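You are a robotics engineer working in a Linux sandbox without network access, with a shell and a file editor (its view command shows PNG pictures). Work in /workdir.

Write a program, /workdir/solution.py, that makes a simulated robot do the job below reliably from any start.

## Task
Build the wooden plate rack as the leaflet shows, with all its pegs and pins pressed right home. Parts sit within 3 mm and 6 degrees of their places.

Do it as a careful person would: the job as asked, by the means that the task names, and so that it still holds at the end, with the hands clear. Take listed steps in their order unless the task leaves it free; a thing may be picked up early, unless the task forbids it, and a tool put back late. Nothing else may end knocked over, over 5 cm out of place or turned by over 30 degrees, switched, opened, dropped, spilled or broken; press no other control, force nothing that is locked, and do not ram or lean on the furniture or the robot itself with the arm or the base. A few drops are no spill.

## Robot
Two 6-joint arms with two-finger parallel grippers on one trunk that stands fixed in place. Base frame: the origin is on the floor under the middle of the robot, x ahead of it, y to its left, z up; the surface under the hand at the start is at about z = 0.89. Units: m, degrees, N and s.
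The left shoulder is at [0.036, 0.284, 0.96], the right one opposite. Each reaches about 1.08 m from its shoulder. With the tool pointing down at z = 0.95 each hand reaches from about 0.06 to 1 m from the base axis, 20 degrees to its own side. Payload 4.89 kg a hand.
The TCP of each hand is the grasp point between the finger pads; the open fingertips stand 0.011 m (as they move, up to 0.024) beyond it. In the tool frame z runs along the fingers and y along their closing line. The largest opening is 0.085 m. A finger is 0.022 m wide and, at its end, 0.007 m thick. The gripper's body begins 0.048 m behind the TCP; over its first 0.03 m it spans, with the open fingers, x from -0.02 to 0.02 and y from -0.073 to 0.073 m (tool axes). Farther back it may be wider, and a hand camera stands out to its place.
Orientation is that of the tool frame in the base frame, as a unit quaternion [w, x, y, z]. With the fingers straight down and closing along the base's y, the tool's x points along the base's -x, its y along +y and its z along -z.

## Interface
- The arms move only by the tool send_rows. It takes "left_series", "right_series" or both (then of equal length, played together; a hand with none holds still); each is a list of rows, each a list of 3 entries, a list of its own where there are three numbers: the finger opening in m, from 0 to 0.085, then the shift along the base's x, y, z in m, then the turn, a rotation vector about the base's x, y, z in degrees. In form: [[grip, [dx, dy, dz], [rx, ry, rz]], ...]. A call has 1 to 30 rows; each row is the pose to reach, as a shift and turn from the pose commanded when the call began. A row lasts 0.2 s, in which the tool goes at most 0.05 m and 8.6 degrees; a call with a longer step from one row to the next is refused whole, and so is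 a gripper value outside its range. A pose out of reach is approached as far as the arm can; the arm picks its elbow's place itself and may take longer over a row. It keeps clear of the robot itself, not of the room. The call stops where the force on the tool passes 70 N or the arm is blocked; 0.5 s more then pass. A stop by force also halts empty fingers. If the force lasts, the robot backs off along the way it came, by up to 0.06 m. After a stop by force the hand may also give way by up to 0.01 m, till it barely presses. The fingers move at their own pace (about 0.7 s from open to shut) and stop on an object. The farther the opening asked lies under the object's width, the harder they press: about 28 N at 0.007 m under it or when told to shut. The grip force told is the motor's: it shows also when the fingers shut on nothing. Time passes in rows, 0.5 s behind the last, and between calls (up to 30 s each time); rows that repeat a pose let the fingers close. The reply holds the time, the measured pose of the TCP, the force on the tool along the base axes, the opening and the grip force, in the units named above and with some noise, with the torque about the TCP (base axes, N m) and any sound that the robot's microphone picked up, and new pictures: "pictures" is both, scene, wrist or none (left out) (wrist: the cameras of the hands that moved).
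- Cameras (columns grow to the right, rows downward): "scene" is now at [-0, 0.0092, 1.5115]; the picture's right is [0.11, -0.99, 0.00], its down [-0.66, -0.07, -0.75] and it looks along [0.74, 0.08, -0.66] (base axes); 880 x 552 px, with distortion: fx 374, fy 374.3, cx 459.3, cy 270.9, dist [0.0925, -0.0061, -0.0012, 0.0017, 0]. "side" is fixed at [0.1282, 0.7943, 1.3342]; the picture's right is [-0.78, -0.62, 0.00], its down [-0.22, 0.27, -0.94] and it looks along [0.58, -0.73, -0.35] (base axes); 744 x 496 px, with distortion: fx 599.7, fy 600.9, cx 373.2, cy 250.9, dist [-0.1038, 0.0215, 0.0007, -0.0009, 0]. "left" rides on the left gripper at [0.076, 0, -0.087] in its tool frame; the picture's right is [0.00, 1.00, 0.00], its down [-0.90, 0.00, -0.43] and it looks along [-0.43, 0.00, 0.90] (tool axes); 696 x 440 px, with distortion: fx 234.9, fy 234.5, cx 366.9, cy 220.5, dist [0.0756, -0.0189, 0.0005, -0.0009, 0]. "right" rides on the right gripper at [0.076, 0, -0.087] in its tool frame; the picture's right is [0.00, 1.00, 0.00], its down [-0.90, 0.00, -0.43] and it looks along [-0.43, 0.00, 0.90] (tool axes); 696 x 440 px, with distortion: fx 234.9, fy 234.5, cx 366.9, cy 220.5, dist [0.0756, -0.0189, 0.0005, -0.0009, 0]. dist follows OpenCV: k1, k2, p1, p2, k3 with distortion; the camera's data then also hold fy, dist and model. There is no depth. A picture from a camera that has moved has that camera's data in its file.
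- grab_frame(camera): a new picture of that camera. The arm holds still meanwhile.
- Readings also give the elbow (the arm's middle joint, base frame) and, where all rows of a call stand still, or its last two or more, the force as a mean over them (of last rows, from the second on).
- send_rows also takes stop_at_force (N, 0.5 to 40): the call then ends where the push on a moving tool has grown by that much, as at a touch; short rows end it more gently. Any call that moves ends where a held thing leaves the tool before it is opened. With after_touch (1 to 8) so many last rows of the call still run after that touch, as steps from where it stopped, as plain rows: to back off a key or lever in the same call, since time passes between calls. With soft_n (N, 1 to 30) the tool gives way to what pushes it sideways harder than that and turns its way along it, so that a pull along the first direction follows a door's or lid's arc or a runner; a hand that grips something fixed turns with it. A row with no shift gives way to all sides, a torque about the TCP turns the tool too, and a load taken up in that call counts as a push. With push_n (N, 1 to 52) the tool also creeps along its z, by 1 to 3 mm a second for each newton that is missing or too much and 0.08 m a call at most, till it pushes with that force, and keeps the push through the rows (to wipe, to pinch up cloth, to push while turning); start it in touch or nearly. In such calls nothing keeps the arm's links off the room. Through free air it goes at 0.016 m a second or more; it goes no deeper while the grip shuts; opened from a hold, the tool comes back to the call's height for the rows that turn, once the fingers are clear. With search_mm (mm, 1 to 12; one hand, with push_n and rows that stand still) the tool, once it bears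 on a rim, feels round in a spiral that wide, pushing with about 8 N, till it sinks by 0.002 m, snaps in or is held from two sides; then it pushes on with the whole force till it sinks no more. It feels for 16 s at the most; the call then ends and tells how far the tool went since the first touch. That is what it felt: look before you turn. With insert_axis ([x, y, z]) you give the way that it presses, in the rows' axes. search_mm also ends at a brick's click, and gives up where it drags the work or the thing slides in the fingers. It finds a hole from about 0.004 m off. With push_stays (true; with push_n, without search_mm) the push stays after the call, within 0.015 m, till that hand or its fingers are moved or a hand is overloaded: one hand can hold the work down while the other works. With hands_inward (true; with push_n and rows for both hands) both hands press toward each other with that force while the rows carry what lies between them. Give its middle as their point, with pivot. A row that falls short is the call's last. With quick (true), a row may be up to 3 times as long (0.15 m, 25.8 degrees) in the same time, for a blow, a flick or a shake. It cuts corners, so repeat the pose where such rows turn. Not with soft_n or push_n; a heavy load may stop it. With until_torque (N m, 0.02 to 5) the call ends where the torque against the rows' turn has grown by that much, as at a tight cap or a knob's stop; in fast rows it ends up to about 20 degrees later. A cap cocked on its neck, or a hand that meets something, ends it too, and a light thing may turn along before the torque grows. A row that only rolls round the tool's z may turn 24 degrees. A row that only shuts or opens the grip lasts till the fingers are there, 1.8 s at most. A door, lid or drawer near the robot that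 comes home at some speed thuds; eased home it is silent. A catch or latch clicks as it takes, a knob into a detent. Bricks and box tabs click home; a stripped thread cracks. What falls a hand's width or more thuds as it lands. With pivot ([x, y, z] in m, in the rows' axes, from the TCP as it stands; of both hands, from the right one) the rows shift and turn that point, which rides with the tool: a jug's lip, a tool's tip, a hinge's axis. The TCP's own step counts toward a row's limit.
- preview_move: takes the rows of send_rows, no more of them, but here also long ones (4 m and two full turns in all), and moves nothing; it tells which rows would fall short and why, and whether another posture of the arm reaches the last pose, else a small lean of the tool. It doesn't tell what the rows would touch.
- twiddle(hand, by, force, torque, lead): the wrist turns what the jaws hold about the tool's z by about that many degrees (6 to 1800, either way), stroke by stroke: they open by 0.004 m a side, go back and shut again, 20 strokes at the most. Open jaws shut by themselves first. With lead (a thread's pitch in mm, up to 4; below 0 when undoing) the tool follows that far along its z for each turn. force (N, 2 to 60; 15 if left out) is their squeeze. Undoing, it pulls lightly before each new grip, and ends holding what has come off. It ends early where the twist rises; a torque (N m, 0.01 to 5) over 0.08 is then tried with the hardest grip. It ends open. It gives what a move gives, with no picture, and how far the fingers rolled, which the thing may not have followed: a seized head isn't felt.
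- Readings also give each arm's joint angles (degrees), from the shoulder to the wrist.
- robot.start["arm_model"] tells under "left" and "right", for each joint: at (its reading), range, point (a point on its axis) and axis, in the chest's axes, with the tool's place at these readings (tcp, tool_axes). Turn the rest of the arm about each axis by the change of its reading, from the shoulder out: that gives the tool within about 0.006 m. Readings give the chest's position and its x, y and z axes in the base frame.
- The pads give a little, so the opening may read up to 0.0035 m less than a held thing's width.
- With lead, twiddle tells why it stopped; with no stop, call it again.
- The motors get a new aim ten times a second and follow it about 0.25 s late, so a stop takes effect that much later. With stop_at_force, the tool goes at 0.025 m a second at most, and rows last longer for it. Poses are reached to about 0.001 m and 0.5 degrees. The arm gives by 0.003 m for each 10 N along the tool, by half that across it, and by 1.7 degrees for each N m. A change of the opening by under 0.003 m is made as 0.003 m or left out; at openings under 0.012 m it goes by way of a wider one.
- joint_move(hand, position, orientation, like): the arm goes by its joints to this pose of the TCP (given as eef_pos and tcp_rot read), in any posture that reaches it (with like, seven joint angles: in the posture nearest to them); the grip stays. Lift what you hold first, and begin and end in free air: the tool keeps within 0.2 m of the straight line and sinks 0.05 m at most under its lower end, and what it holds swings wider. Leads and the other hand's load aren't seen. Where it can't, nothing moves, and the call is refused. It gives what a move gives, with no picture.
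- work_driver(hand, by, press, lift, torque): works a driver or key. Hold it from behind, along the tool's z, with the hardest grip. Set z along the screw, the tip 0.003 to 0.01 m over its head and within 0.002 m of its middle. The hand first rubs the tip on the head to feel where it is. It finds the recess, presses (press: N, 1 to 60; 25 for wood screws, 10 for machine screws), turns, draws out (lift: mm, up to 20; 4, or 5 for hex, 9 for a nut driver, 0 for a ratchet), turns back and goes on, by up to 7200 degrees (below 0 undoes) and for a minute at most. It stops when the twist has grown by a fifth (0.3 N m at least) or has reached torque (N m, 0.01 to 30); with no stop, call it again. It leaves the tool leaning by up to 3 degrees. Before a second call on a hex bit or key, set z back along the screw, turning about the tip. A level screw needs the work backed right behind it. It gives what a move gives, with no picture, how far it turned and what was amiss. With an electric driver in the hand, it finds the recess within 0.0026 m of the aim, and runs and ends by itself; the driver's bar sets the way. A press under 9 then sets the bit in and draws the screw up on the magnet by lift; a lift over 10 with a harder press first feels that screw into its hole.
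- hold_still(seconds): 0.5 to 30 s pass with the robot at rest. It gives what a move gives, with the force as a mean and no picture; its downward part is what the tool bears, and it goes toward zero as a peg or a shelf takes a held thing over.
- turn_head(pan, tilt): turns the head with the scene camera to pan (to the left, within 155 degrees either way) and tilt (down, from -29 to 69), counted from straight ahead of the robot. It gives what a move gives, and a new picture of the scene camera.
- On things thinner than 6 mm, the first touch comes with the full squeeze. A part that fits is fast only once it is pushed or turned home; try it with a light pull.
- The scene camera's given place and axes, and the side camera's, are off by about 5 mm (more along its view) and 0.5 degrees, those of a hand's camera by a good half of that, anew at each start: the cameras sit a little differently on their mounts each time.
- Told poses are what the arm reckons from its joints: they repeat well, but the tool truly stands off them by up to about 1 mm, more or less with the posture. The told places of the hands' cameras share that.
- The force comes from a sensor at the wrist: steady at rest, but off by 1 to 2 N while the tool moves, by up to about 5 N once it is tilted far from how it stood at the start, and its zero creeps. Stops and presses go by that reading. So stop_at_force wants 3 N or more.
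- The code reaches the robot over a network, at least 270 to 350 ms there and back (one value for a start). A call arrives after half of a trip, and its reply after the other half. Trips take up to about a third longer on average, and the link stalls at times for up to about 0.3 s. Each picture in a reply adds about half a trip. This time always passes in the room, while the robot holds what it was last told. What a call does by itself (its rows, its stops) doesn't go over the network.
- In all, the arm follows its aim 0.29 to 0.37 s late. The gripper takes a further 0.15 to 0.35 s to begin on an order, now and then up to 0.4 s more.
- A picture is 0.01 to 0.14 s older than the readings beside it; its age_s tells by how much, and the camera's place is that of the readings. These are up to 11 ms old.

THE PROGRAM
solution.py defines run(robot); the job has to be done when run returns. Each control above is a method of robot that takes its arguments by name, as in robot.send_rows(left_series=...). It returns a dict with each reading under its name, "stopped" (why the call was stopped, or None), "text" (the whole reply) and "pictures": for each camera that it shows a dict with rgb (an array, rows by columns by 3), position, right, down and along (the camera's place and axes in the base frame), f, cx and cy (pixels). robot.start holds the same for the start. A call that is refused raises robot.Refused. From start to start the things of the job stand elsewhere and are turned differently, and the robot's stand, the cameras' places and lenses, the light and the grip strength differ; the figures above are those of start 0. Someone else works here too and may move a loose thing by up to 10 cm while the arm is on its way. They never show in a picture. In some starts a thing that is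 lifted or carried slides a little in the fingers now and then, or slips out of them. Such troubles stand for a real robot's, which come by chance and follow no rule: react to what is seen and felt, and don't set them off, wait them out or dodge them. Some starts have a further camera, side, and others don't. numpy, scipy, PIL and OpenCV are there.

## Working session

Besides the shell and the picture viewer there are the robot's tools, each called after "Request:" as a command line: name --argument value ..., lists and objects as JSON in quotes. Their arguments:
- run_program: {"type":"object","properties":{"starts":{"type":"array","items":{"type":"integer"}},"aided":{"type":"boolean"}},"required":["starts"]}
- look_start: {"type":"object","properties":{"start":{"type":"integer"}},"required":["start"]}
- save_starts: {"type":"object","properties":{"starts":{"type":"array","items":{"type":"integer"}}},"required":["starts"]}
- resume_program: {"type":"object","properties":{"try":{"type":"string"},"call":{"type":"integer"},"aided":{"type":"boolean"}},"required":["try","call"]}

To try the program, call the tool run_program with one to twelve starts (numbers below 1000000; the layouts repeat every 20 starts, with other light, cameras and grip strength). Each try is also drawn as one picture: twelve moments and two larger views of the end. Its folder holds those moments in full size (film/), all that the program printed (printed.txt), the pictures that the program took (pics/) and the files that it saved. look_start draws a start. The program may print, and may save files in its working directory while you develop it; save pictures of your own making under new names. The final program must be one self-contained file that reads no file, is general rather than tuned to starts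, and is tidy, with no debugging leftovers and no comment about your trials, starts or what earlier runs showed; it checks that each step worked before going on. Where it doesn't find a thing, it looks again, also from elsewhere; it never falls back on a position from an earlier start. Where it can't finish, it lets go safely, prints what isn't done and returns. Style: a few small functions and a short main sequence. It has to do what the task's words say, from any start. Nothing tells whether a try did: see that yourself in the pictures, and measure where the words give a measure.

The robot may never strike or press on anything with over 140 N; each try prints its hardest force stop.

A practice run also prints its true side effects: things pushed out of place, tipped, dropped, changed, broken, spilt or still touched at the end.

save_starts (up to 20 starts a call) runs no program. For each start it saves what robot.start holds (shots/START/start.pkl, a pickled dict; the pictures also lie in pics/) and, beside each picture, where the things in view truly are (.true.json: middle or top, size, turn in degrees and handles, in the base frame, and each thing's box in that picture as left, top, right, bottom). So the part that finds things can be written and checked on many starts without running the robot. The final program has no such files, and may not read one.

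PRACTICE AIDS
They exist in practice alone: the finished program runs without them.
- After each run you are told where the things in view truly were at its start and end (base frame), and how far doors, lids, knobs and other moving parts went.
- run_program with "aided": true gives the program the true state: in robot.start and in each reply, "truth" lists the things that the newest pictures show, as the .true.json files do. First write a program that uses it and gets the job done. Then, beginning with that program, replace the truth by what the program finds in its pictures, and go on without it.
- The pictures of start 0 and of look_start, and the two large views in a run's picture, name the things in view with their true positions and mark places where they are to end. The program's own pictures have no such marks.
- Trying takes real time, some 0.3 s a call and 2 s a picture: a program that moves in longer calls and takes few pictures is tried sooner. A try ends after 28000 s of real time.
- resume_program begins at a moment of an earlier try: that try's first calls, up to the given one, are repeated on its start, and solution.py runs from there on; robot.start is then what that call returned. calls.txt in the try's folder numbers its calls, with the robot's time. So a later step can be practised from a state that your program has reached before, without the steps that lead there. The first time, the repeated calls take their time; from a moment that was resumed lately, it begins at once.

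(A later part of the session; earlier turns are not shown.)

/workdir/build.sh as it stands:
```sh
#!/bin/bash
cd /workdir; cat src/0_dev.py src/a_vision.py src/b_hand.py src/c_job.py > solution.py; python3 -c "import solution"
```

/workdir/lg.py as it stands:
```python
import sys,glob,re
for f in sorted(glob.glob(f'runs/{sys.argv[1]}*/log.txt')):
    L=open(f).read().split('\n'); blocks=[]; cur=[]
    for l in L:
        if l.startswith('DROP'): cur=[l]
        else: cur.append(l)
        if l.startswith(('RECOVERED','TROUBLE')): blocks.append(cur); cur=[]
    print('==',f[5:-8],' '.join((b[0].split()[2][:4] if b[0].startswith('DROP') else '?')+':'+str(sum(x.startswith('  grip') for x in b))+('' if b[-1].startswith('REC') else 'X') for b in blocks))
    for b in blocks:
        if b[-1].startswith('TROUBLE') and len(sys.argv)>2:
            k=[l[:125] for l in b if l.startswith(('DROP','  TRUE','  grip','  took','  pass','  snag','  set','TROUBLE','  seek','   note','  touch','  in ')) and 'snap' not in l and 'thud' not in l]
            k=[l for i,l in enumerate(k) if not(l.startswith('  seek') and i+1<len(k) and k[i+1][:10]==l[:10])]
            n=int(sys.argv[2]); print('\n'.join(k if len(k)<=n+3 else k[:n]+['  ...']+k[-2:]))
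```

```bash
cd /workdir; ./build.sh; python3 lg.py 024 10; grep -h -E "note|END" runs/024*/log.txt | grep -v -E "snap|thud" | cut -c1-220 | head -30
```

```text
== 024_start1 long:1 long:1 shor:1 shor:1 hoop:2 spoo:1 ?:0X ?:0X
  touch True 0.1 [-1.0, 0.8, -0.3]
  in 5.8 xy [1.2, -0.4] [-0.8, 0.1, 0.3] True
  touch True -0.1 [0.0, 0.4, -0.1]
  in 2.0 xy [0.3, 0.3] [-0.2, 0.1, -0.8] True
TROUBLE 13 a green-tipped pin stands 4 mm proud
TROUBLE 14 the right arm did not get to its place (out of reach)
== 024_start11 long:1 long:1 shor:0X shor:1 ?:0X hoop:1 spoo:1X gree:1
DROP 6 short peg 0.39 714.0
  TRUE [576.0, 229.0, 6.0] 90
  seek True [753.8, -352.8, 896.7] [ 1.   -0.04  0.09] 0.02
  seek False [589.8, -156.7, 944.6] [-0.02  0.02  1.  ] 0.09
TROUBLE 6 a short peg is not to be found
  touch True -0.2 [0.7, -0.9, 0.0]
  in 12.2 xy [0.2, 0.2] [0.4, -0.7, -1.5] True
  TRUE [385.0, 103.0, 907.0] 90
  seek True [529.0, 417.9, 940.0] [0.02 1.   0.  ] 0.02
  seek False [753.5, 431.8, 960.1] [-0.09 -0.43  0.9 ] 0.10
TROUBLE 10 a hoop is not to be found
DROP 10 spoon pot 0.51 1390.8
  TRUE [605.0, -23.0, 932.0] 69
  seek True [605.5, -22.3, 931.8] [-0.09  0.93  0.35] 0.26
  grip left 0.5 [609.2, -49.9, 939.5] yaw 96 tilt 20 gap 17.2 cost 0.38
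  took 0.6 0.056 [0.1, 0.4, 0.1]
  pass [-23.8, 0.5, 7.2] 0.056 [0.9, 0.1, -0.1] 0.056
  touch True 0.3 [0.6, -0.7, 0.0]
  in -7.1 xy [0.7, -0.2] [2.4, -0.8, 0.0] True
  touch True -0.2 [0.9, -0.3, -0.4]
  in -6.5 xy [0.2, -0.3] [0.7, -0.7, -0.3] True
  ...
  in -4.7 xy [-0.3, -0.0] [1.2, -0.3, -0.2] True
TROUBLE 12 a spoon pot does not get into its hole
== 024_start15 long:1 long:1 shor:1 shor:1 hoop:2 spoo:1 gree:1
== 024_start17 long:4 long:1 shor:1 shor:1 hoop:1 spoo:2 ?:0X
  TRUE [579.0, -206.0, 946.0] 11
  seek True [477.1, -293.6, 895.9] [-0.   -1.    0.04] 0.03
  seek False [577.7, -206.6, 946.6] [-0.14 -0.12  0.98] 0.19
TROUBLE 13 a green-tipped pin is not to be found
== 024_start2 long:1 long:1 shor:1 shor:1 hoop:1 spoo:1 gree:2
== 024_start6 long:1 long:2 shor:1X shor:1 hoop:1X spoo:1 ?:0X
DROP 6 short peg 0.23 800.9
  TRUE [554.0, -180.0, 929.0] 12
  seek True [553.6, -177.1, 936.9] [-0.16  0.19  0.97] 0.07
  grip right 0.0 [550.3, -173.1, 957.3] yaw -48 tilt 14 gap 20.0 cost -0.30
  took 0.9 0.012 [1.0, -1.0, 0.5]
  touch True -8.3 [1.6, -0.5, 0.6]
  in 7.4 xy [0.3, -0.1] [1.5, -0.3, -1.9] True
  touch True 0.2 [1.1, -0.3, 0.5]
  in 9.4 xy [0.6, -0.2] [1.0, -0.6, 0.3] True
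TROUBLE 6 the board or a tray is not to be seen
DROP 10 hoop 0.68 1355.8
  TRUE [715.0, -289.0, 914.0] 86
  seek True [716.9, -289.3, 914.9] [-0.98  0.17  0.06] 0.29
  grip right 0.5 [771.9, -256.6, 939.6] yaw 170 tilt 9 gap 12.0 cost 0.56
  took 0.9 0.0081 [1.1, -1.2, 0.0]
  pass [-46.6, 45.1, 11.4] 0.0075 [0.8, 0.6, 0.7] 0.0075
  touch True 8.4 [0.2, 0.1, 0.6]
   note left  ['left hand out of reach, approached as far as the arm can: row 2 (row 2: the arm would meet the other arm; sho
   note left  ['left hand out of reach, approached as far as the arm can: row 1 (row 1: the arm would meet the other arm; sho
   note left  ['left hand out of reach, approached as far as the arm can: row 1 (row 1: the arm would meet the other arm; sho
   note left  ['left hand out of reach, approached as far as the arm can: row 1 (row 1: the arm would meet the other arm; sho
TROUBLE 11 the left arm did not get to its place (out of reach)
  touch True -0.2 [1.7, -0.9, 0.9]
  in 1.6 xy [0.1, -0.3] [1.5, -1.4, 0.7] True
  TRUE [399.0, -57.0, 951.0] 1
  seek True [557.6, -582.5, 937.0] [-0.89 -0.11 -0.45] 0.03
  seek False [629.5, -309.8, 946.4] [-0.14  0.12  0.98] 0.17
TROUBLE 14 a green-tipped pin is not to be found
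END []
END []
END []
END []
END []
   note left  ['left hand out of reach, approached as far as the arm can: row 2 (row 2: the arm would meet the other arm; short by 0.003 m and 2.0 degrees)'] [344.6, -311.6, 1033.7] 0.0072 1552.1
   note left  ['left hand out of reach, approached as far as the arm can: row 1 (row 1: the arm would meet the other arm; short by 0.012 m and 0.0 degrees)'] [344.6, -311.6, 1033.9] 0.0072 1553.3
   note left  ['left hand out of reach, approached as far as the arm can: row 1 (row 1: the arm would meet the other arm; short by 0.004 m and 0.0 degrees)'] [344.6, -311.6, 1033.9] 0.0072 1554.5
   note left  ['left hand out of reach, approached as far as the arm can: row 1 (row 1: the arm would meet the other arm; short by 0.022 m and 0.0 degrees)'] [344.6, -311.6, 1033.9] 0.0072 1555.8
END []
```

```bash
cd /workdir; grep -A42 "DROP 6 short" runs/024_start6/log.txt | cut -c1-170; echo; grep -B3 -A28 "RECOVERED 12" runs/024_start1/log.txt | cut -c1-170
```

```text
DROP 6 short peg 0.23 800.9
  board [0.0, -2.7] 0.11 0.33 0.41 
  RETRY
short peg tray [-0.1, 0.1] 0.1 0.32 part [0, 0] 0.13 slack [0.7, -0.1, 0.0]
short peg tray [0.2, 0.0] 0.0 0.33 part [0, 0] 0.12 slack [0.4, -0.1, 0.0]
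  TRUE [554.0, -180.0, 929.0] 12
  seek True [553.6, -177.1, 937.1] [-0.16  0.2   0.97] 0.07
  seek True [553.6, -177.1, 936.9] [-0.16  0.19  0.97] 0.07
  grip right 0.0 [550.3, -173.1, 957.3] yaw -48 tilt 14 gap 20.0 cost -0.30
  took 0.9 0.012 [1.0, -1.0, 0.5]
  board [-0.2, 0.3] -0.09 0.27 0.31 
  tip [2.9, -0.3, 56.0] 0.38 0.40 far [0.4, -0.0] hole [-0.2, -0.3] 0.67
  touch True -8.3 [1.6, -0.5, 0.6]
  tip [0.0, -0.2, 64.3] 0.47 0.48 far [-0.3, 0.0] hole [0.1, -0.1] 0.67
  in 7.4 xy [0.3, -0.1] [1.5, -0.3, -1.9] True
  pushed 9.9 [0.2, -1.5, -0.8]
  RETRY
  board [-0.6, -0.2] 0.0 0.29 0.34 
  tip [-0.2, -0.3, 64.3] 0.44 0.44 far [0.0, 0.0] hole [-0.4, -0.1] 0.68
  touch True 0.2 [1.1, -0.3, 0.5]
  tip [-0.1, -0.3, 64.1] 0.44 0.44 far [0.0, 0.0] hole [-0.1, 0.1] 0.68
  in 9.4 xy [0.6, -0.2] [1.0, -0.6, 0.3] True
  pushed 9.8 [1.0, -0.3, -0.9]
  RETRY
  board [-15.3, 90.4] -18.05 0.05 0.03 MOVED
survey [0.09 0.45 0.39]
survey [0.09 0.43 0.38]
survey [0.08 0.47 0.38]
TROUBLE 6 the board or a tray is not to be seen
  set down [422.5, -250.3, 996.3]
  board [33.3, -75.3] -2.46 0.06 0.06 MOVED
survey [0.44 0.44 0.42]
short peg tray [6.6, 1.0] 0.4 0.37 part [0, 0] 0.43 slack [0.6, -0.8, 0.0]
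  hover [0.0, -0.6] 0.50 short peg
DROP 6 short peg 0.44 1016.7
   note right  ['heard: thud'] [351.0, -250.6, 1088.5] 0.0423 1021.4
  board [6.1, 1.2] -0.17 0.33 0.37 MOVED
  RETRY
short peg tray [-0.2, -0.1] -0.1 0.35 part [0, 0] 0.18 slack [0.5, -0.7, 0.0]
short peg tray [0.2, 0.2] -0.1 0.35 part [0, 0] 0.18 slack [0.7, -0.5, 0.0]
  TRUE [482.0, -249.0, 925.0] 0
  seek True [482.4, -249.0, 923.9] [ 0.01 -0.    1.  ] 0.21
  seek True [482.5, -249.0, 924.3] [ 0.01 -0.    1.  ] 0.23
  grip right 0.0 [482.7, -249.0, 945.3] yaw -0 tilt 0 gap 7.0 cost -0.59
  took 0.9 0.012 [1.0, -1.4, -0.2]
  board [-0.2, 0.0] 0.02 0.29 0.31 
  tip [-0.9, -0.5, 56.0] 0.39 0.39 far [0.0, 0.0] hole [-0.4, -0.0] 0.66
  touch True 0.3 [1.2, -1.3, 0.6]
  tip [-0.9, -0.3, 55.7] 0.40 0.40 far [0.0, 0.0] hole [-0.1, 0.1] 0.65
  in 12.4 xy [-0.1, 0.5] [1.5, -0.3, -2.5] True
   note right  ['heard: snap'] [336.7, -248.9, 954.4] 0.012 1129.2
  pushed 16.3 [-1.0, 1.3, 11.2]
  press -0.0 -0.9 [0.5, 0.0, 32.2]
RECOVERED 7
short peg tray [0.1, -0.5] 0.1 0.36 part [0, 0] 0.44 slack [0.4, -0.6, 0.0]
  hover [-0.1, -0.1] 0.52 short peg
  board [0.3, -1.3] 0.07 0.26 0.31 
  tip [-0.6, -0.5, 56.4] 0.43 0.43 far [0.0, 0.0] hole [-0.7, 0.3] 0.69
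  touch True -0.0 [1.3, -0.7, 0.4]
  tip [-0.5, -0.5, 56.4] 0.43 0.43 far [0.0, 0.0] hole [-0.2, -0.1] 0.69
  in 1.3 xy [0.4, -0.1] [1.1, -0.9, 1.1] True
  SEARCH 11.7 xy [0.2, 0.2] [1.5, -0.5, 0.6]
   note right  ['heard: snap'] [427.2, -212.0, 955.1] 0.012 1193.5
  pushed 16.3 [1.1, -1.0, -0.1]
  press -0.2 -0.9 [-0.5, -1.1, 30.2]
short peg tray [0.7, -0.4] -0.1 0.43 part [0, 0] 0.40 slack [0.6, -0.7, 0.0]
  hover [-0.5, -0.1] 0.46 short peg
  board [-0.3, -0.1] -0.04 0.28 0.30 
  tip [-0.7, -0.3, 55.8] 0.37 0.37 far [0.0, 0.0] hole [-0.6, -0.1] 0.70
  touch True 0.1 [0.8, -0.7, 0.6]
  tip [-0.4, -0.4, 55.7] 0.37 0.37 far [0.0, 0.0] hole [0.2, -0.3] 0.70
  in 1.7 xy [0.1, 0.8] [1.1, -1.2, -1.4] True
  SEARCH 11.9 xy [0.1, 0.0] [1.0, -1.0, 0.3]
   note right  ['heard: snap'] [337.4, -211.1, 954.4] 0.012 1259.0
  pushed 16.3 [1.1, -0.7, 0.7]
  press -0.3 -0.7 [-0.1, -0.8, 31.8]
hoop tray [11.0, 10.1] 0.1 0.58 part [0, 0] 0.38 slack [-0.0, 0.6, 0.0]

  in 16.1 xy [-0.1, 0.3] [-1.2, 0.5, 0.3] True
  pushed 16.1 [-1.2, 0.5, 0.3]
  press 1.1 1.1 [-0.7, 0.4, 0.5]
RECOVERED 12
green-tipped pin tray [0.4, 0.1] 0.1 0.52 part [0, 0] 0.29 slack [-0.3, -0.5, 0.0]
  hover [3.5, -3.3] 0.26 green-tipped pin
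  board [-0.6, -1.3] -0.07 0.22 0.36 
  tip [-0.3, -0.4, 87.9] 0.35 0.35 far [0.0, 0.0] hole [-0.1, 0.2] 0.77
  touch True 0.1 [-1.0, 0.8, -0.3]
  tip [-0.2, -0.4, 87.8] 0.35 0.35 far [0.0, 0.0] hole [-0.1, 0.1] 0.77
  in 5.8 xy [1.2, -0.4] [-0.8, 0.1, 0.3] True
  pushed 6.8 [-0.3, 1.5, -0.3]
  RETRY
  board [-0.6, -0.3] 0.12 0.21 0.36 
  tip [-1.2, -0.7, 87.8] 0.36 0.36 far [0.0, 0.0] hole [-0.1, 0.1] 0.78
  touch True -0.1 [0.0, 0.4, -0.1]
  tip [-1.1, -0.7, 87.9] 0.36 0.36 far [0.0, 0.0] hole [0.1, 0.1] 0.78
  in 2.0 xy [0.3, 0.3] [-0.2, 0.1, -0.8] True
  SEARCH 10.8 xy [-1.3, 2.5] [0.0, -0.6, -0.9]
  pushed 11.0 [-1.0, -0.1, -0.1]
  press 7.9 4.4 [-1.8, 0.9, 30.8]
  press 7.9 3.8 [-2.5, 1.5, 44.4]
TROUBLE 13 a green-tipped pin stands 4 mm proud
TROUBLE 14 the right arm did not get to its place (out of reach)
END []
```

View /workdir/runs/024_start6/film.png

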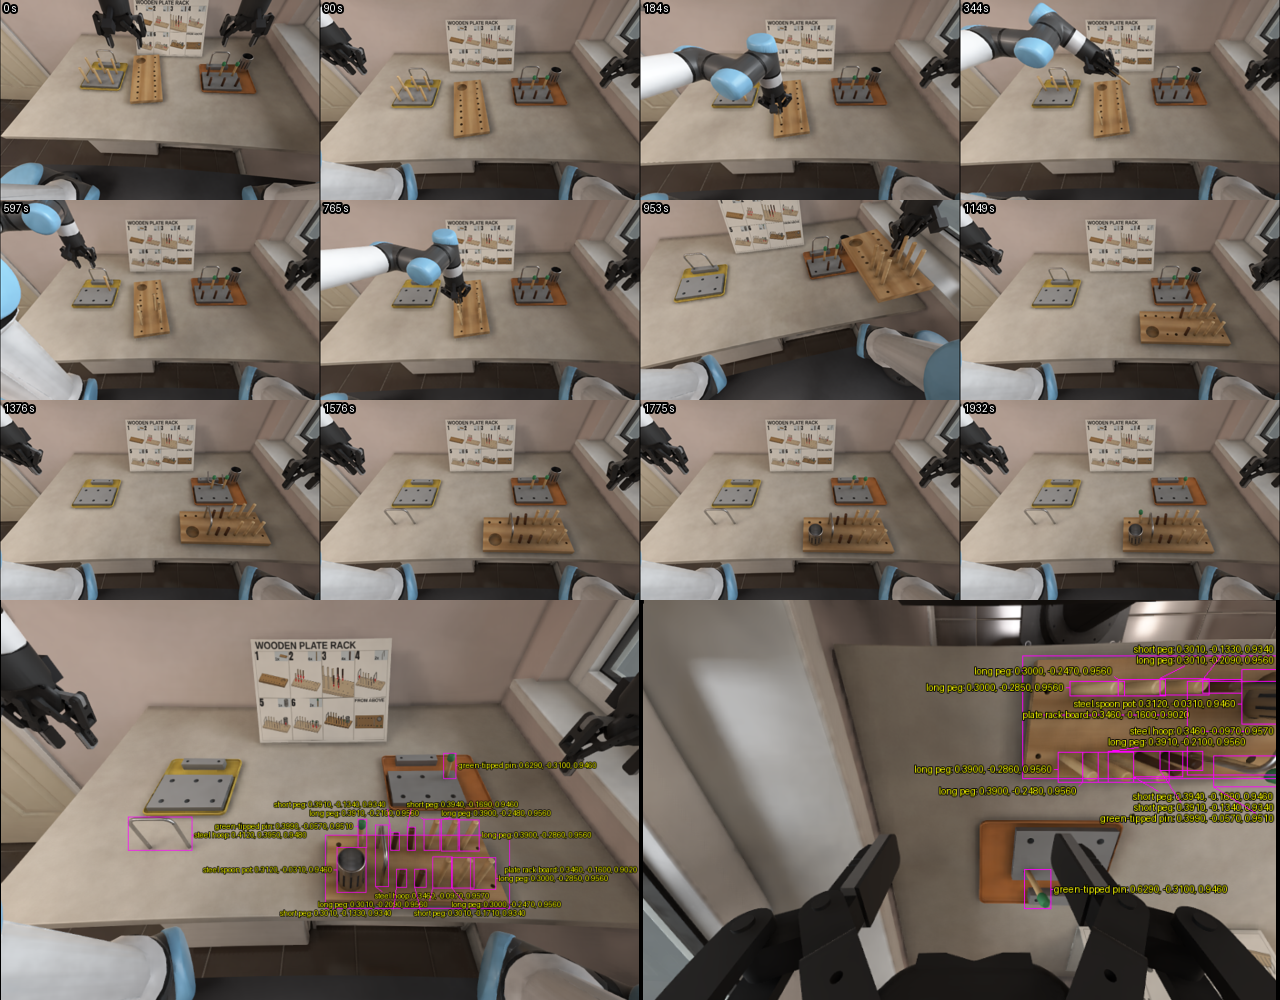

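```bash
cd /workdir && wc -l src/*.py && cat src/0_dev.py && cat src/a_vision.py
```

```text
    8 src/0_dev.py
  389 src/a_vision.py
  183 src/b_hand.py
  401 src/c_job.py
   47 src/x_drop.py
   60 src/x_exp.py
 1088 total
import pickle as _pk  #DEV
_REC = []  #DEV
TAG = ['']  #DEV
def log(*a): print(*a, file=open('log.txt', 'a'), flush=True)  #DEV
def mm(v): return (np.asarray(v) * 1e3).round(1).tolist()  #DEV
def record(hand, view, reply):  #DEV
    _REC.append(dict(tag=TAG[0], side=hand.side, at=hand.at, axes=hand.axes, opening=hand.opening, mount=hand.mount, position=view.picture['position'], t=hand.time, truth=reply.get('truth')))  #DEV
    _pk.dump(_REC, open('rec.pkl', 'wb'))  #DEV
"""Builds the wooden plate rack in the leaflet's order: long pegs, short pegs, hoops, pot, pins.

Things are found by fitting their known outlines to the edges in the pictures. Each part is gripped
at its top, its lower end is gauged by touch and sight, and it is pushed into its hole and checked.
Lengths are in m, angles in radians; a pose is (x, y, turn) in the base frame.
"""
from collections import namedtuple
from contextlib import suppress
from itertools import product

import cv2
import numpy as np
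from scipy.ndimage import maximum_filter
from scipy.optimize import least_squares
from scipy.spatial.distance import cdist
from scipy.spatial.transform import Rotation

UP = np.array([0.0, 0.0, 1.0])
TABLE = 0.890
TRAY_FLOOR, BLOCK_TOP, BOARD_TOP = TABLE + 0.004, TABLE + 0.018, TABLE + 0.025
DEPTH = 0.016                                  # of every hole in the board
CLEAR = BOARD_TOP - DEPTH + 0.115 + 0.018      # just above the tallest part
HIGH = 1.165                                   # a TCP up to here keeps the wrist under the wall shelf
CAMERA_PLACE = np.array([0.076, 0.0, -0.087])  # of a hand's camera, in tool axes
WRIST = 0.242                                  # how far the wrist is behind the TCP
MEETING = np.array([0.5, 0.0, 1.1])            # where one hand passes a part to the other
RANDOM, GUESSES = np.random.default_rng(0), 15000
PARK = {"left": (0.47, 0.48, HIGH), "right": (0.38, -0.42, HIGH)}


class Trouble(Exception):
    """A step did not work out."""


# ---------------------------------------------------------------- outlines
# A shape has one row for each bit of edge: place, direction, radius.
# A radius above zero marks the axis of a round rod, whose two outlines depend on the viewer.

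def spin(angle):
    c, s = np.cos(angle), np.sin(angle)
    return np.array([[c, -s, 0], [s, c, 0], [0, 0, 1]])


def unit(v):
    return v / np.maximum(np.linalg.norm(v, axis=-1, keepdims=True), 1e-9)


def placed(pose, points):
    """Points of a thing that stands at the pose, in the base frame."""
    return np.asarray(points, float) @ spin(pose[2]).T + [pose[0], pose[1], 0]


def on(pose, spot):
    """The pose of a spot on a thing that stands at the pose."""
    return placed(pose, [*spot, 0]) + [0, 0, pose[2]]


def apart(a, b):
    """How far two poses differ, counting a turn by what it does 0.15 m out."""
    return np.linalg.norm(a[:2] - b[:2]) + 0.15 * abs(a[2] - b[2])


def bar(a, b, radius=0.0, spacing=0.004):
    a, b = np.array(a, float), np.array(b, float)
    n = max(2, round(np.linalg.norm(b - a) / spacing))
    along = (np.arange(n)[:, None] + 0.5) / n
    return np.c_[a + along * (b - a), np.tile(unit(b - a), (n, 1)), np.full(n, radius)]


def ring(x, y, z, radius, n=16):
    c, s = np.cos(np.arange(n) * 2 * np.pi / n), np.sin(np.arange(n) * 2 * np.pi / n)
    return np.c_[x + radius * c, y + radius * s, np.full(n, z), -s, c, np.zeros((n, 2))]


def rectangle(length, width, z, spacing=0.012):
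    corners = [(a * length / 2, b * width / 2, z) for a, b in ((1, 1), (-1, 1), (-1, -1), (1, -1))]
    return np.vstack([bar(corners[i - 1], corners[i], 0, spacing) for i in range(4)])


def slab(length, width, z):
    return np.vstack([bar((-length / 2, y, z), (length / 2, y, z), 0, 0.008)
                      for y in np.linspace(-width / 2, width / 2, round(width / 0.008))] + [rectangle(length, width, z, 0.008)])


def shifted(shape, x, y, z=0.0):
    return shape + [x, y, z, 0, 0, 0, 0]


def peg_shape(length, cap=0.0):
    parts = [bar((0, 0, 0.024), (0, 0, length - cap - 0.003), 0.006), ring(0, 0, length, 0.0055, 8)]
    if cap:
        parts.append(bar((0, 0, length - cap + 0.004), (0, 0, length - 0.005), 0.009, 0.003))
    return np.vstack(parts)


def hoop_shape():
    legs = [bar((0, y, 0.026), (0, y, 0.092), 0.004) for y in (-0.045, 0.045)]
    return np.vstack(legs + [bar((0, -0.026, 0.111), (0, 0.026, 0.111), 0.004)])


def pot_shape():
    return np.vstack([bar((0, 0, 0.021), (0, 0, 0.09), 0.028), ring(0, 0, 0.095, 0.0265, 40)])


# ---------------------------------------------------------------- the kit
# width: across the fingers; bite: how far below its top it is gripped; sway: how far its lower end can
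# swing toward a finger; radius: of that end; leg: how far that end is off the middle;
# press: the force that drives it home, 0 for a loose fit.
Kind = namedtuple("Kind", "name shape height width bite sway radius leg press")
LONG_PEG = Kind("long peg", peg_shape(0.115), 0.115, 0.012, 0.014, 0.0006, 0.006, 0, 32)
SHORT_PEG = Kind("short peg", peg_shape(0.07), 0.07, 0.012, 0.014, 0.0006, 0.006, 0, 32)
HOOP = Kind("hoop", hoop_shape(), 0.1145, 0.008, 0.004, 0.006, 0.004, 0.045, 0)
POT = Kind("spoon pot", pot_shape(), 0.095, 0.055, 0.02, 0.0006, 0.028, 0, 0)
PIN = Kind("green-tipped pin", peg_shape(0.104, 0.022), 0.104, 0.018, 0.016, 0.003, 0.006, 0, 32)

# side: the hand that fits the part; tray: the one that holds it; spot: on that tray; seat: on the board.
Part = namedtuple("Part", "kind side tray spot seat")
GRID = [(x, y) for x in (-0.0385, 0.0385) for y in (0.066, 0, -0.066)]
ROWS = [(u, v) for u in (-0.125, -0.087, -0.049, -0.011, 0.027) for v in (-0.045, 0.045)]
HOOP_ROWS = (0.064, -0.162)
RECESS = (0.129, 0.034)
HOOP_SPOT = {"left": (0.114, 0), "right": (0.114, 0.0047)}
TRAY = {"left": (0.036, 0, 0.219, 0.204), "right": (0.036, -0.03, 0.219, 0.264)}  # middle and size


def leaflet(hoop_rows=HOOP_ROWS):
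    """All parts in the order of the leaflet; the left hoop goes into the first of the hoop rows."""
    steps = ([(LONG_PEG, "left", spot, seat) for spot, seat in zip(GRID, ROWS)]
             + [(SHORT_PEG, "right", spot, seat) for spot, seat in zip(GRID, ROWS[6:])]
             + [(HOOP, side, spot, (u, 0)) for (side, spot), u in zip(HOOP_SPOT.items(), hoop_rows)]
             + [(POT, "right", (0.1015, -0.13), RECESS)]
             + [(PIN, "right", spot, (u, -0.052)) for spot, u in zip(GRID[4:], (0.103, 0.153))])
    return [Part(kind, side, side, spot, seat) for kind, side, spot, seat in steps]


def grip_yaw(kind, pose):
    """The hand's yaw for a part of this kind on a tray or board at the pose."""
    return pose[2] + np.pi / 2 * (kind is HOOP)


def bare_place(part):
    """A place on the board near the part's seat where it can be set down and seen."""
    u, v = part.seat
    if part.kind is POT or part.kind is PIN:
        return 0.135, -0.033
    return (u + 0.018, v) if part.kind is HOOP else (u, v - 0.02 * np.sign(v))


def holes(parts):
    """Place and radius of the holes in the board that take these parts."""
    return [(p.seat[0], p.seat[1] + v, p.kind.radius + 0.0005 * (p.kind is POT))
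            for p in parts for v in {-p.kind.leg, p.kind.leg}]


def holes_shape(parts):
    return np.vstack([ring(u, v, BOARD_TOP, r, 16 if r < 0.01 else 30) for u, v, r in holes(parts)])


def board_shape(empty, fitted=()):
    """The board with the holes of the parts still to come, and with those that stand in it."""
    return np.vstack([rectangle(0.36, 0.16, BOARD_TOP), holes_shape(empty)]
                     + [shifted(p.kind.shape[::2], *p.seat, BOARD_TOP - DEPTH) for p in fitted])


def tray_shape(side, parts):
    """A tray with its two blocks and with those of the parts that stand in them."""
    x, y, length, width = TRAY[side]
    standing = {p.spot: p.kind for p in parts if p.tray == side and p.kind is not POT}
    return np.vstack([shifted(rectangle(length, width, TABLE + 0.012, 0.03), x, y),
                      shifted(rectangle(0.125, 0.19, BLOCK_TOP), 0.0012, 0),
                      shifted(rectangle(0.028, 0.1205, BOARD_TOP, 0.008), *HOOP_SPOT[side])]
                     + [shifted(kind.shape[::2], *spot, TRAY_FLOOR) for spot, kind in standing.items()]
                     + [ring(*spot, BLOCK_TOP, 0.0063) for spot in GRID if spot not in standing])


def whole_shape(kind):
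    """A part that is out of its hole, about its middle."""
    legs, r = {-kind.leg, kind.leg}, kind.radius
    feet = [bar((0, y, 0.001), (0, y, 0.024), r) for y in legs] + [ring(0, y, 0, r - 0.0005, 40 if r > 0.01 else 8) for y in legs]
    slots = [bar((x, y, 0.0285), (x, y, 0.074), 0.002, 0.007) for x, y in ring(0, 0, 0, r, 12)[:, :2] if kind is POT]
    return shifted(np.vstack([kind.shape, *feet, *slots]), 0, 0, -kind.height / 2)


def foot_shape(kind, z):
    """The lower end of a held part as its hand's camera sees it, looking along x.

    The pot's second arc is where its slots end. The crosswise bits past the end count against a fit
    where the sides run on.
    """
    x, r = -kind.leg, kind.radius
    arc = np.vstack([ring(x, 0, z + height, r, 80) for height in [0.001] + [0.0285] * (kind is POT)])
    beyond = [bar((x, y - 0.0003, z - d), (x, y + 0.0003, z - d)) for y in (-r, r) for d in (0.008, 0.011, 0.014)]
    return np.vstack([bar((x, 0, z + 0.002), (x, 0, z + 0.025), r, 0.002), arc[arc[:, 0] < x - 0.3 * r], *beyond])


# ---------------------------------------------------------------- seeing

class View:
    """One picture, with the geometry of its camera and maps of its edges."""

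    def __init__(self, picture, mount=np.zeros(6), hidden=()):
        self.picture, self.hidden, self.maps = picture, hidden, {}
        self.remount(mount)

    def remount(self, mount):
        """Corrects the told camera by a shift and a turn in its own axes."""
        axes = np.array([self.picture[k] for k in ("right", "down", "along")], float)
        self.eye = self.picture["position"] + mount[:3] @ axes
        self.axes = Rotation.from_rotvec(mount[3:6]).as_matrix() @ axes

    def pixels(self, points):
        p = self.picture
        k1, k2, p1, p2, k3 = (float(k) for k in p["dist"])
        q = (points - self.eye.astype(points.dtype)) @ self.axes.T.astype(points.dtype)
        depth = np.maximum(q[..., 2], 0.01)
        x, y = q[..., 0] / depth, q[..., 1] / depth
        r2 = np.minimum(x * x + y * y, 4.0)
        radial = 1 + r2 * (k1 + r2 * (k2 + r2 * k3))
        u = x * radial + 2 * p1 * x * y + p2 * (r2 + 2 * x * x)
        v = y * radial + 2 * p2 * x * y + p1 * (r2 + 2 * y * y)
        return u * float(p["f"]) + float(p["cx"]), v * float(p["fy"]) + float(p["cy"])

    def sharp_edges(self):
        """Edge strength times the cosine and sine of twice the edge's angle, at double resolution."""
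        rgb = cv2.resize(self.picture["rgb"].astype(np.float32), None, fx=2, fy=2, interpolation=cv2.INTER_CUBIC)
        level = cv2.blur(rgb.mean(axis=2), (25, 25)) + 25
        mix = np.float32([[0.33, 0.33, 0.33], [1.0, 0, -1.0], [-0.5, 1.0, -0.5]])
        colour = cv2.GaussianBlur(rgb @ mix.T, (0, 0), 1.2)
        gx, gy = (cv2.Sobel(colour, cv2.CV_32F, *d, scale=0.25) / level[..., None] for d in ((1, 0), (0, 1)))
        xx, yy, xy = (gx * gx).sum(2), (gy * gy).sum(2), (gx * gy).sum(2)
        size = np.sqrt(xx + yy) + 1e-6
        gain = 1 / size / (size + 0.15)
        for corners in self.hidden:
            cv2.fillConvexPoly(gain, cv2.convexHull(np.int32(2 * np.column_stack(self.pixels(corners)))), 0)
        return np.dstack([(yy - xx) * gain, -2 * xy * gain])

    def edges(self, blur):
        if blur not in self.maps:
            self.maps[blur] = cv2.GaussianBlur(self.edges(0), (0, 0), 2 * blur) if blur else self.sharp_edges()
        return self.maps[blur]

    def keep_changes(self, before):
        """Drops the edges that an earlier picture from the same place has too."""
        now, then = self.sharp_edges(), View(before).sharp_edges()
        shared = np.clip((now * then).sum(2) / ((now * now).sum(2) + 1e-6), 0, 1)
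        gap = abs(cv2.GaussianBlur(self.picture["rgb"].astype(np.float32) - before["rgb"], (0, 0), 1)).max(2)
        changed = cv2.resize(cv2.dilate(np.clip(gap / 8 - 0.7, 0, 1), None), None, fx=2, fy=2)
        self.maps = {0: now * (changed * (1 - shared))[..., None]}

    def blur(self, step, place):
        """The blur, in pixels, that suits a search in these steps near the place."""
        return round(step * self.picture["f"] / np.linalg.norm(self.eye - place)) / 2

    def outline(self, shape, origin, axes):
        """The edges of a shape, at one pose or at many, as seen from here: points and directions in the base frame."""
        points, ways = (shape[:, i:i + 3] @ np.swapaxes(axes, -1, -2) for i in (0, 3))
        points, rods = points + origin[..., None, :], shape[:, 6] > 0
        side = unit(np.cross(ways, points - self.eye)) * shape[:, 6:]
        return np.concatenate([points + side, (points - side)[..., rods, :]], -2), np.concatenate([ways, ways[..., rods, :]], -2)

    def support(self, points, ways, blur):
        """From -1 to 1: how well the picture shows an edge running this way at each point."""
        points, ways = points.astype(np.float32), ways.astype(np.float32)
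        u, v = self.pixels(points)
        du, dv = np.subtract(self.pixels(points + 0.001 * ways), (u, v))
        found = cv2.remap(self.edges(blur), 2 * u + 0.5, 2 * v + 0.5, cv2.INTER_LINEAR)
        return (found[..., 0] * (du * du - dv * dv) + found[..., 1] * 2 * du * dv) / (du * du + dv * dv + 1e-9)


def peaks(views, shape, pose, reach, turn, step, count=1):
    """The best (pose, score) pairs on a grid round the pose, along its own axes, and the grid's step in turn."""
    xs, ys = (np.arange(-np.ceil(r / step), np.ceil(r / step) + 1) * step for r in np.broadcast_to(reach, 2))
    notch = step / np.linalg.norm(shape[:, :2], axis=1).mean() if turn else 1
    turns = np.arange(-np.ceil(turn / notch), np.ceil(turn / notch) + 1) * notch
    grid = np.stack(np.meshgrid(xs, ys, [0], indexing="ij"), -1)[:, :, 0] @ spin(pose[2]).T
    shifts = grid.reshape(-1, 1, 3)
    table = np.zeros((len(turns), len(shifts)))
    for view in views:
        blur = view.blur(step, placed(pose, shape[:, :3].mean(0)))
        for i, angle in enumerate(turns):
            points, ways = view.outline(shape, pose * [1, 1, 0], spin(pose[2] + angle))
            for j in range(0, len(shifts), 2000):
                table[i, j:j + 2000] += view.support(points + shifts[j:j + 2000], ways, blur).mean(1)
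    table = table.reshape(len(turns), len(xs), len(ys)) / len(views)
    tops = np.argwhere(table == maximum_filter(table, 5))
    tops = tops[np.argsort(-table[tuple(tops.T)])[:count]]
    return [(pose + grid[j, k] + [0, 0, turns[i]], table[i, j, k]) for i, j, k in tops], notch * (turn > 0)


def refine(views, shape, pose, reach, turn, step, finest=0.0001):
    """The pose near this one where the shape fits the pictures best, from coarse to fine, and its score."""
    while True:
        ((pose, score),), turn = peaks(views, shape, np.array(pose, float), reach, turn, step)
        if step <= finest:
            return pose, score
        reach, step = step, step / 2


def search(views, shape, pose, reach, turn, step=0.006, count=8):
    """Like refine, over a wide area: follows up several candidates and the pose itself."""
    found, notch = peaks(views, shape[::2], np.array(pose, float), reach, turn, step, count)
    fits = [refine(views, shape, p, step, notch, step / 2, 0.0005) for p, _ in found + [(pose, 0)]]
    return max(fits, key=lambda fit: fit[1])


def busy_places(view):
    """Random places just above the table, mostly where the picture has edges."""
    grid = np.vstack(np.mgrid[0.25:0.9:0.004, -0.58:0.58:0.004, TABLE + 0.01:TABLE + 0.07:0.025].T)
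    u, v = view.pixels(grid.astype(np.float32))
    busy = cv2.remap(cv2.blur(np.linalg.norm(view.edges(0), axis=2), (31, 31)), 2 * u, 2 * v, cv2.INTER_NEAREST)
    weights = busy.ravel().astype(float).clip(1e-6)
    return RANDOM.choice(grid.reshape(-1, 3), GUESSES, p=weights / weights.sum())


def places_near(place):
    return place + RANDOM.uniform(-0.016, 0.016, (GUESSES, 3))


def loose_fit(view, shape, middles, axes, step):
    """How well the picture shows the shape at each of many poses; an edge counts by the length that is seen of it."""
    points, ways = view.outline(shape, middles, axes)
    along = (ways @ unit(middles - view.eye)[..., None])[..., 0]
    return (view.support(points, ways, view.blur(step, middles.mean(0))) * np.sqrt(1.001 - along ** 2)).mean(1)


def locate(views, changes, shape, middles, taken):
    """The middle, axes and score of a part that lies or stands anyhow: random poses are bred from coarse to fine.

    A pose counts only off the places that are taken, and where the view of the changes bears it out.
    Without such a view, the part has to stand about upright.
    """
    def rate(step):
        axes = turns.as_matrix()
        middles[:, :2] = np.clip(middles[:, :2], *bounds)
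        low = (shape[:, :3] @ axes[:, 2].T - shape[:, 6:] * np.sqrt(1.001 - (shape[:, 3:6] @ axes[:, 2].T) ** 2)).min(0)
        middles[:, 2] = np.clip(middles[:, 2], TABLE - 0.002 - low, BOARD_TOP + 0.01 - low)
        scores = np.mean([loose_fit(view, shape, middles, axes, step) for view in views], axis=0)
        if changes:
            scores *= np.clip(loose_fit(changes, shape, middles, axes, 0.007) / 0.12, 0.1, 1)
        else:
            scores *= axes[:, 2, 2] > 0.9
        return scores * (cdist(middles, taken).min(axis=1) > 0.015)

    bounds, lying = np.percentile(middles[:, :2], (0, 100), axis=0), np.arange(len(middles)) % 6 > 0
    angles = RANDOM.normal(0, [10, 0.2, 0.2], (len(middles), 3)) + np.outer(lying, [0, np.pi / 2, 0])
    middles, turns = middles.copy(), Rotation.from_euler("ZYZ", angles)
    scores = rate(0.007)
    for step, lines in zip(np.geomspace(0.007, 0.0006, 26), np.geomspace(200, 3, 26).astype(int)):
        brood = 2400 // lines
        parents, rank = np.repeat(np.argsort(-scores)[:lines], brood), np.tile(np.arange(brood), lines)[:, None]
        size = step * RANDOM.lognormal(-0.3, 0.8, rank.shape) * (rank > 0)
        shift, turn = size * RANDOM.normal(size=(2, len(rank), 3)) * (RANDOM.random((2, len(rank), 1)) < 0.7)
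        flip = Rotation.from_rotvec((rank % 8 == 7) * [np.pi, 0, 0])
        middles, turns = middles[parents] + shift, Rotation.from_rotvec(turn / 0.05) * turns[parents] * flip
        scores = rate(step)
        best = scores.reshape(lines, brood).argmax(axis=1) + brood * np.arange(lines)
        middles, turns, scores = middles[best], turns[best], scores[best]
    best = scores.argmax()
    return middles[best], turns[best].as_matrix(), scores[best]


def hole_sightings(view, board):
    """Rows of a hole's place on the board and the pixel where the picture shows its middle."""
    board, _ = refine([view], board_shape(leaflet()), board, 0.016, 0.06, 0.004, 0.001)
    found = []
    for u, v, radius in holes(leaflet()):
        pose, score = refine([view], ring(0, 0, BOARD_TOP, radius, 24), placed(board, [u, v, 0]), 0.006, 0, 0.002)
        if score > 0.35 and radius < 0.01:
            found.append([u, v, BOARD_TOP, *view.pixels(pose + BOARD_TOP * UP)])
    return np.reshape(found, (-1, 5))


def fit_mount(views, board):
    """How a hand's camera truly sits on its mount, the board's pose, and the error left in pixels."""
    def errors(x):
        for view in views:
            view.remount(x[:6])
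        gaps = [np.column_stack(v.pixels(placed(x[6:], s[:, :3]))) - s[:, 3:] for v, s in zip(views, seen)]
        return np.r_[np.vstack(gaps).ravel(), x[:3] * 50, x[3:6] * 30]

    x = np.r_[np.zeros(6), board]
    for _ in range(2):
        seen = [hole_sightings(view, x[6:]) for view in views]
        if min(len(s) for s in seen) < 6:
            return x[:6], x[6:], np.inf
        x = least_squares(errors, x, loss="soft_l1", f_scale=0.3, x_scale=0.001).x
        left = errors(x)[:-6]
    log('calib', [len(s) for s in seen], mm(x[:3]), np.degrees(x[3:6]).round(2), mm(x[6:8]), np.degrees(x[8]).round(2), np.percentile(abs(left), [50, 90]).round(2))  #DEV
    return x[:6], x[6:], np.percentile(abs(left), 90)
```

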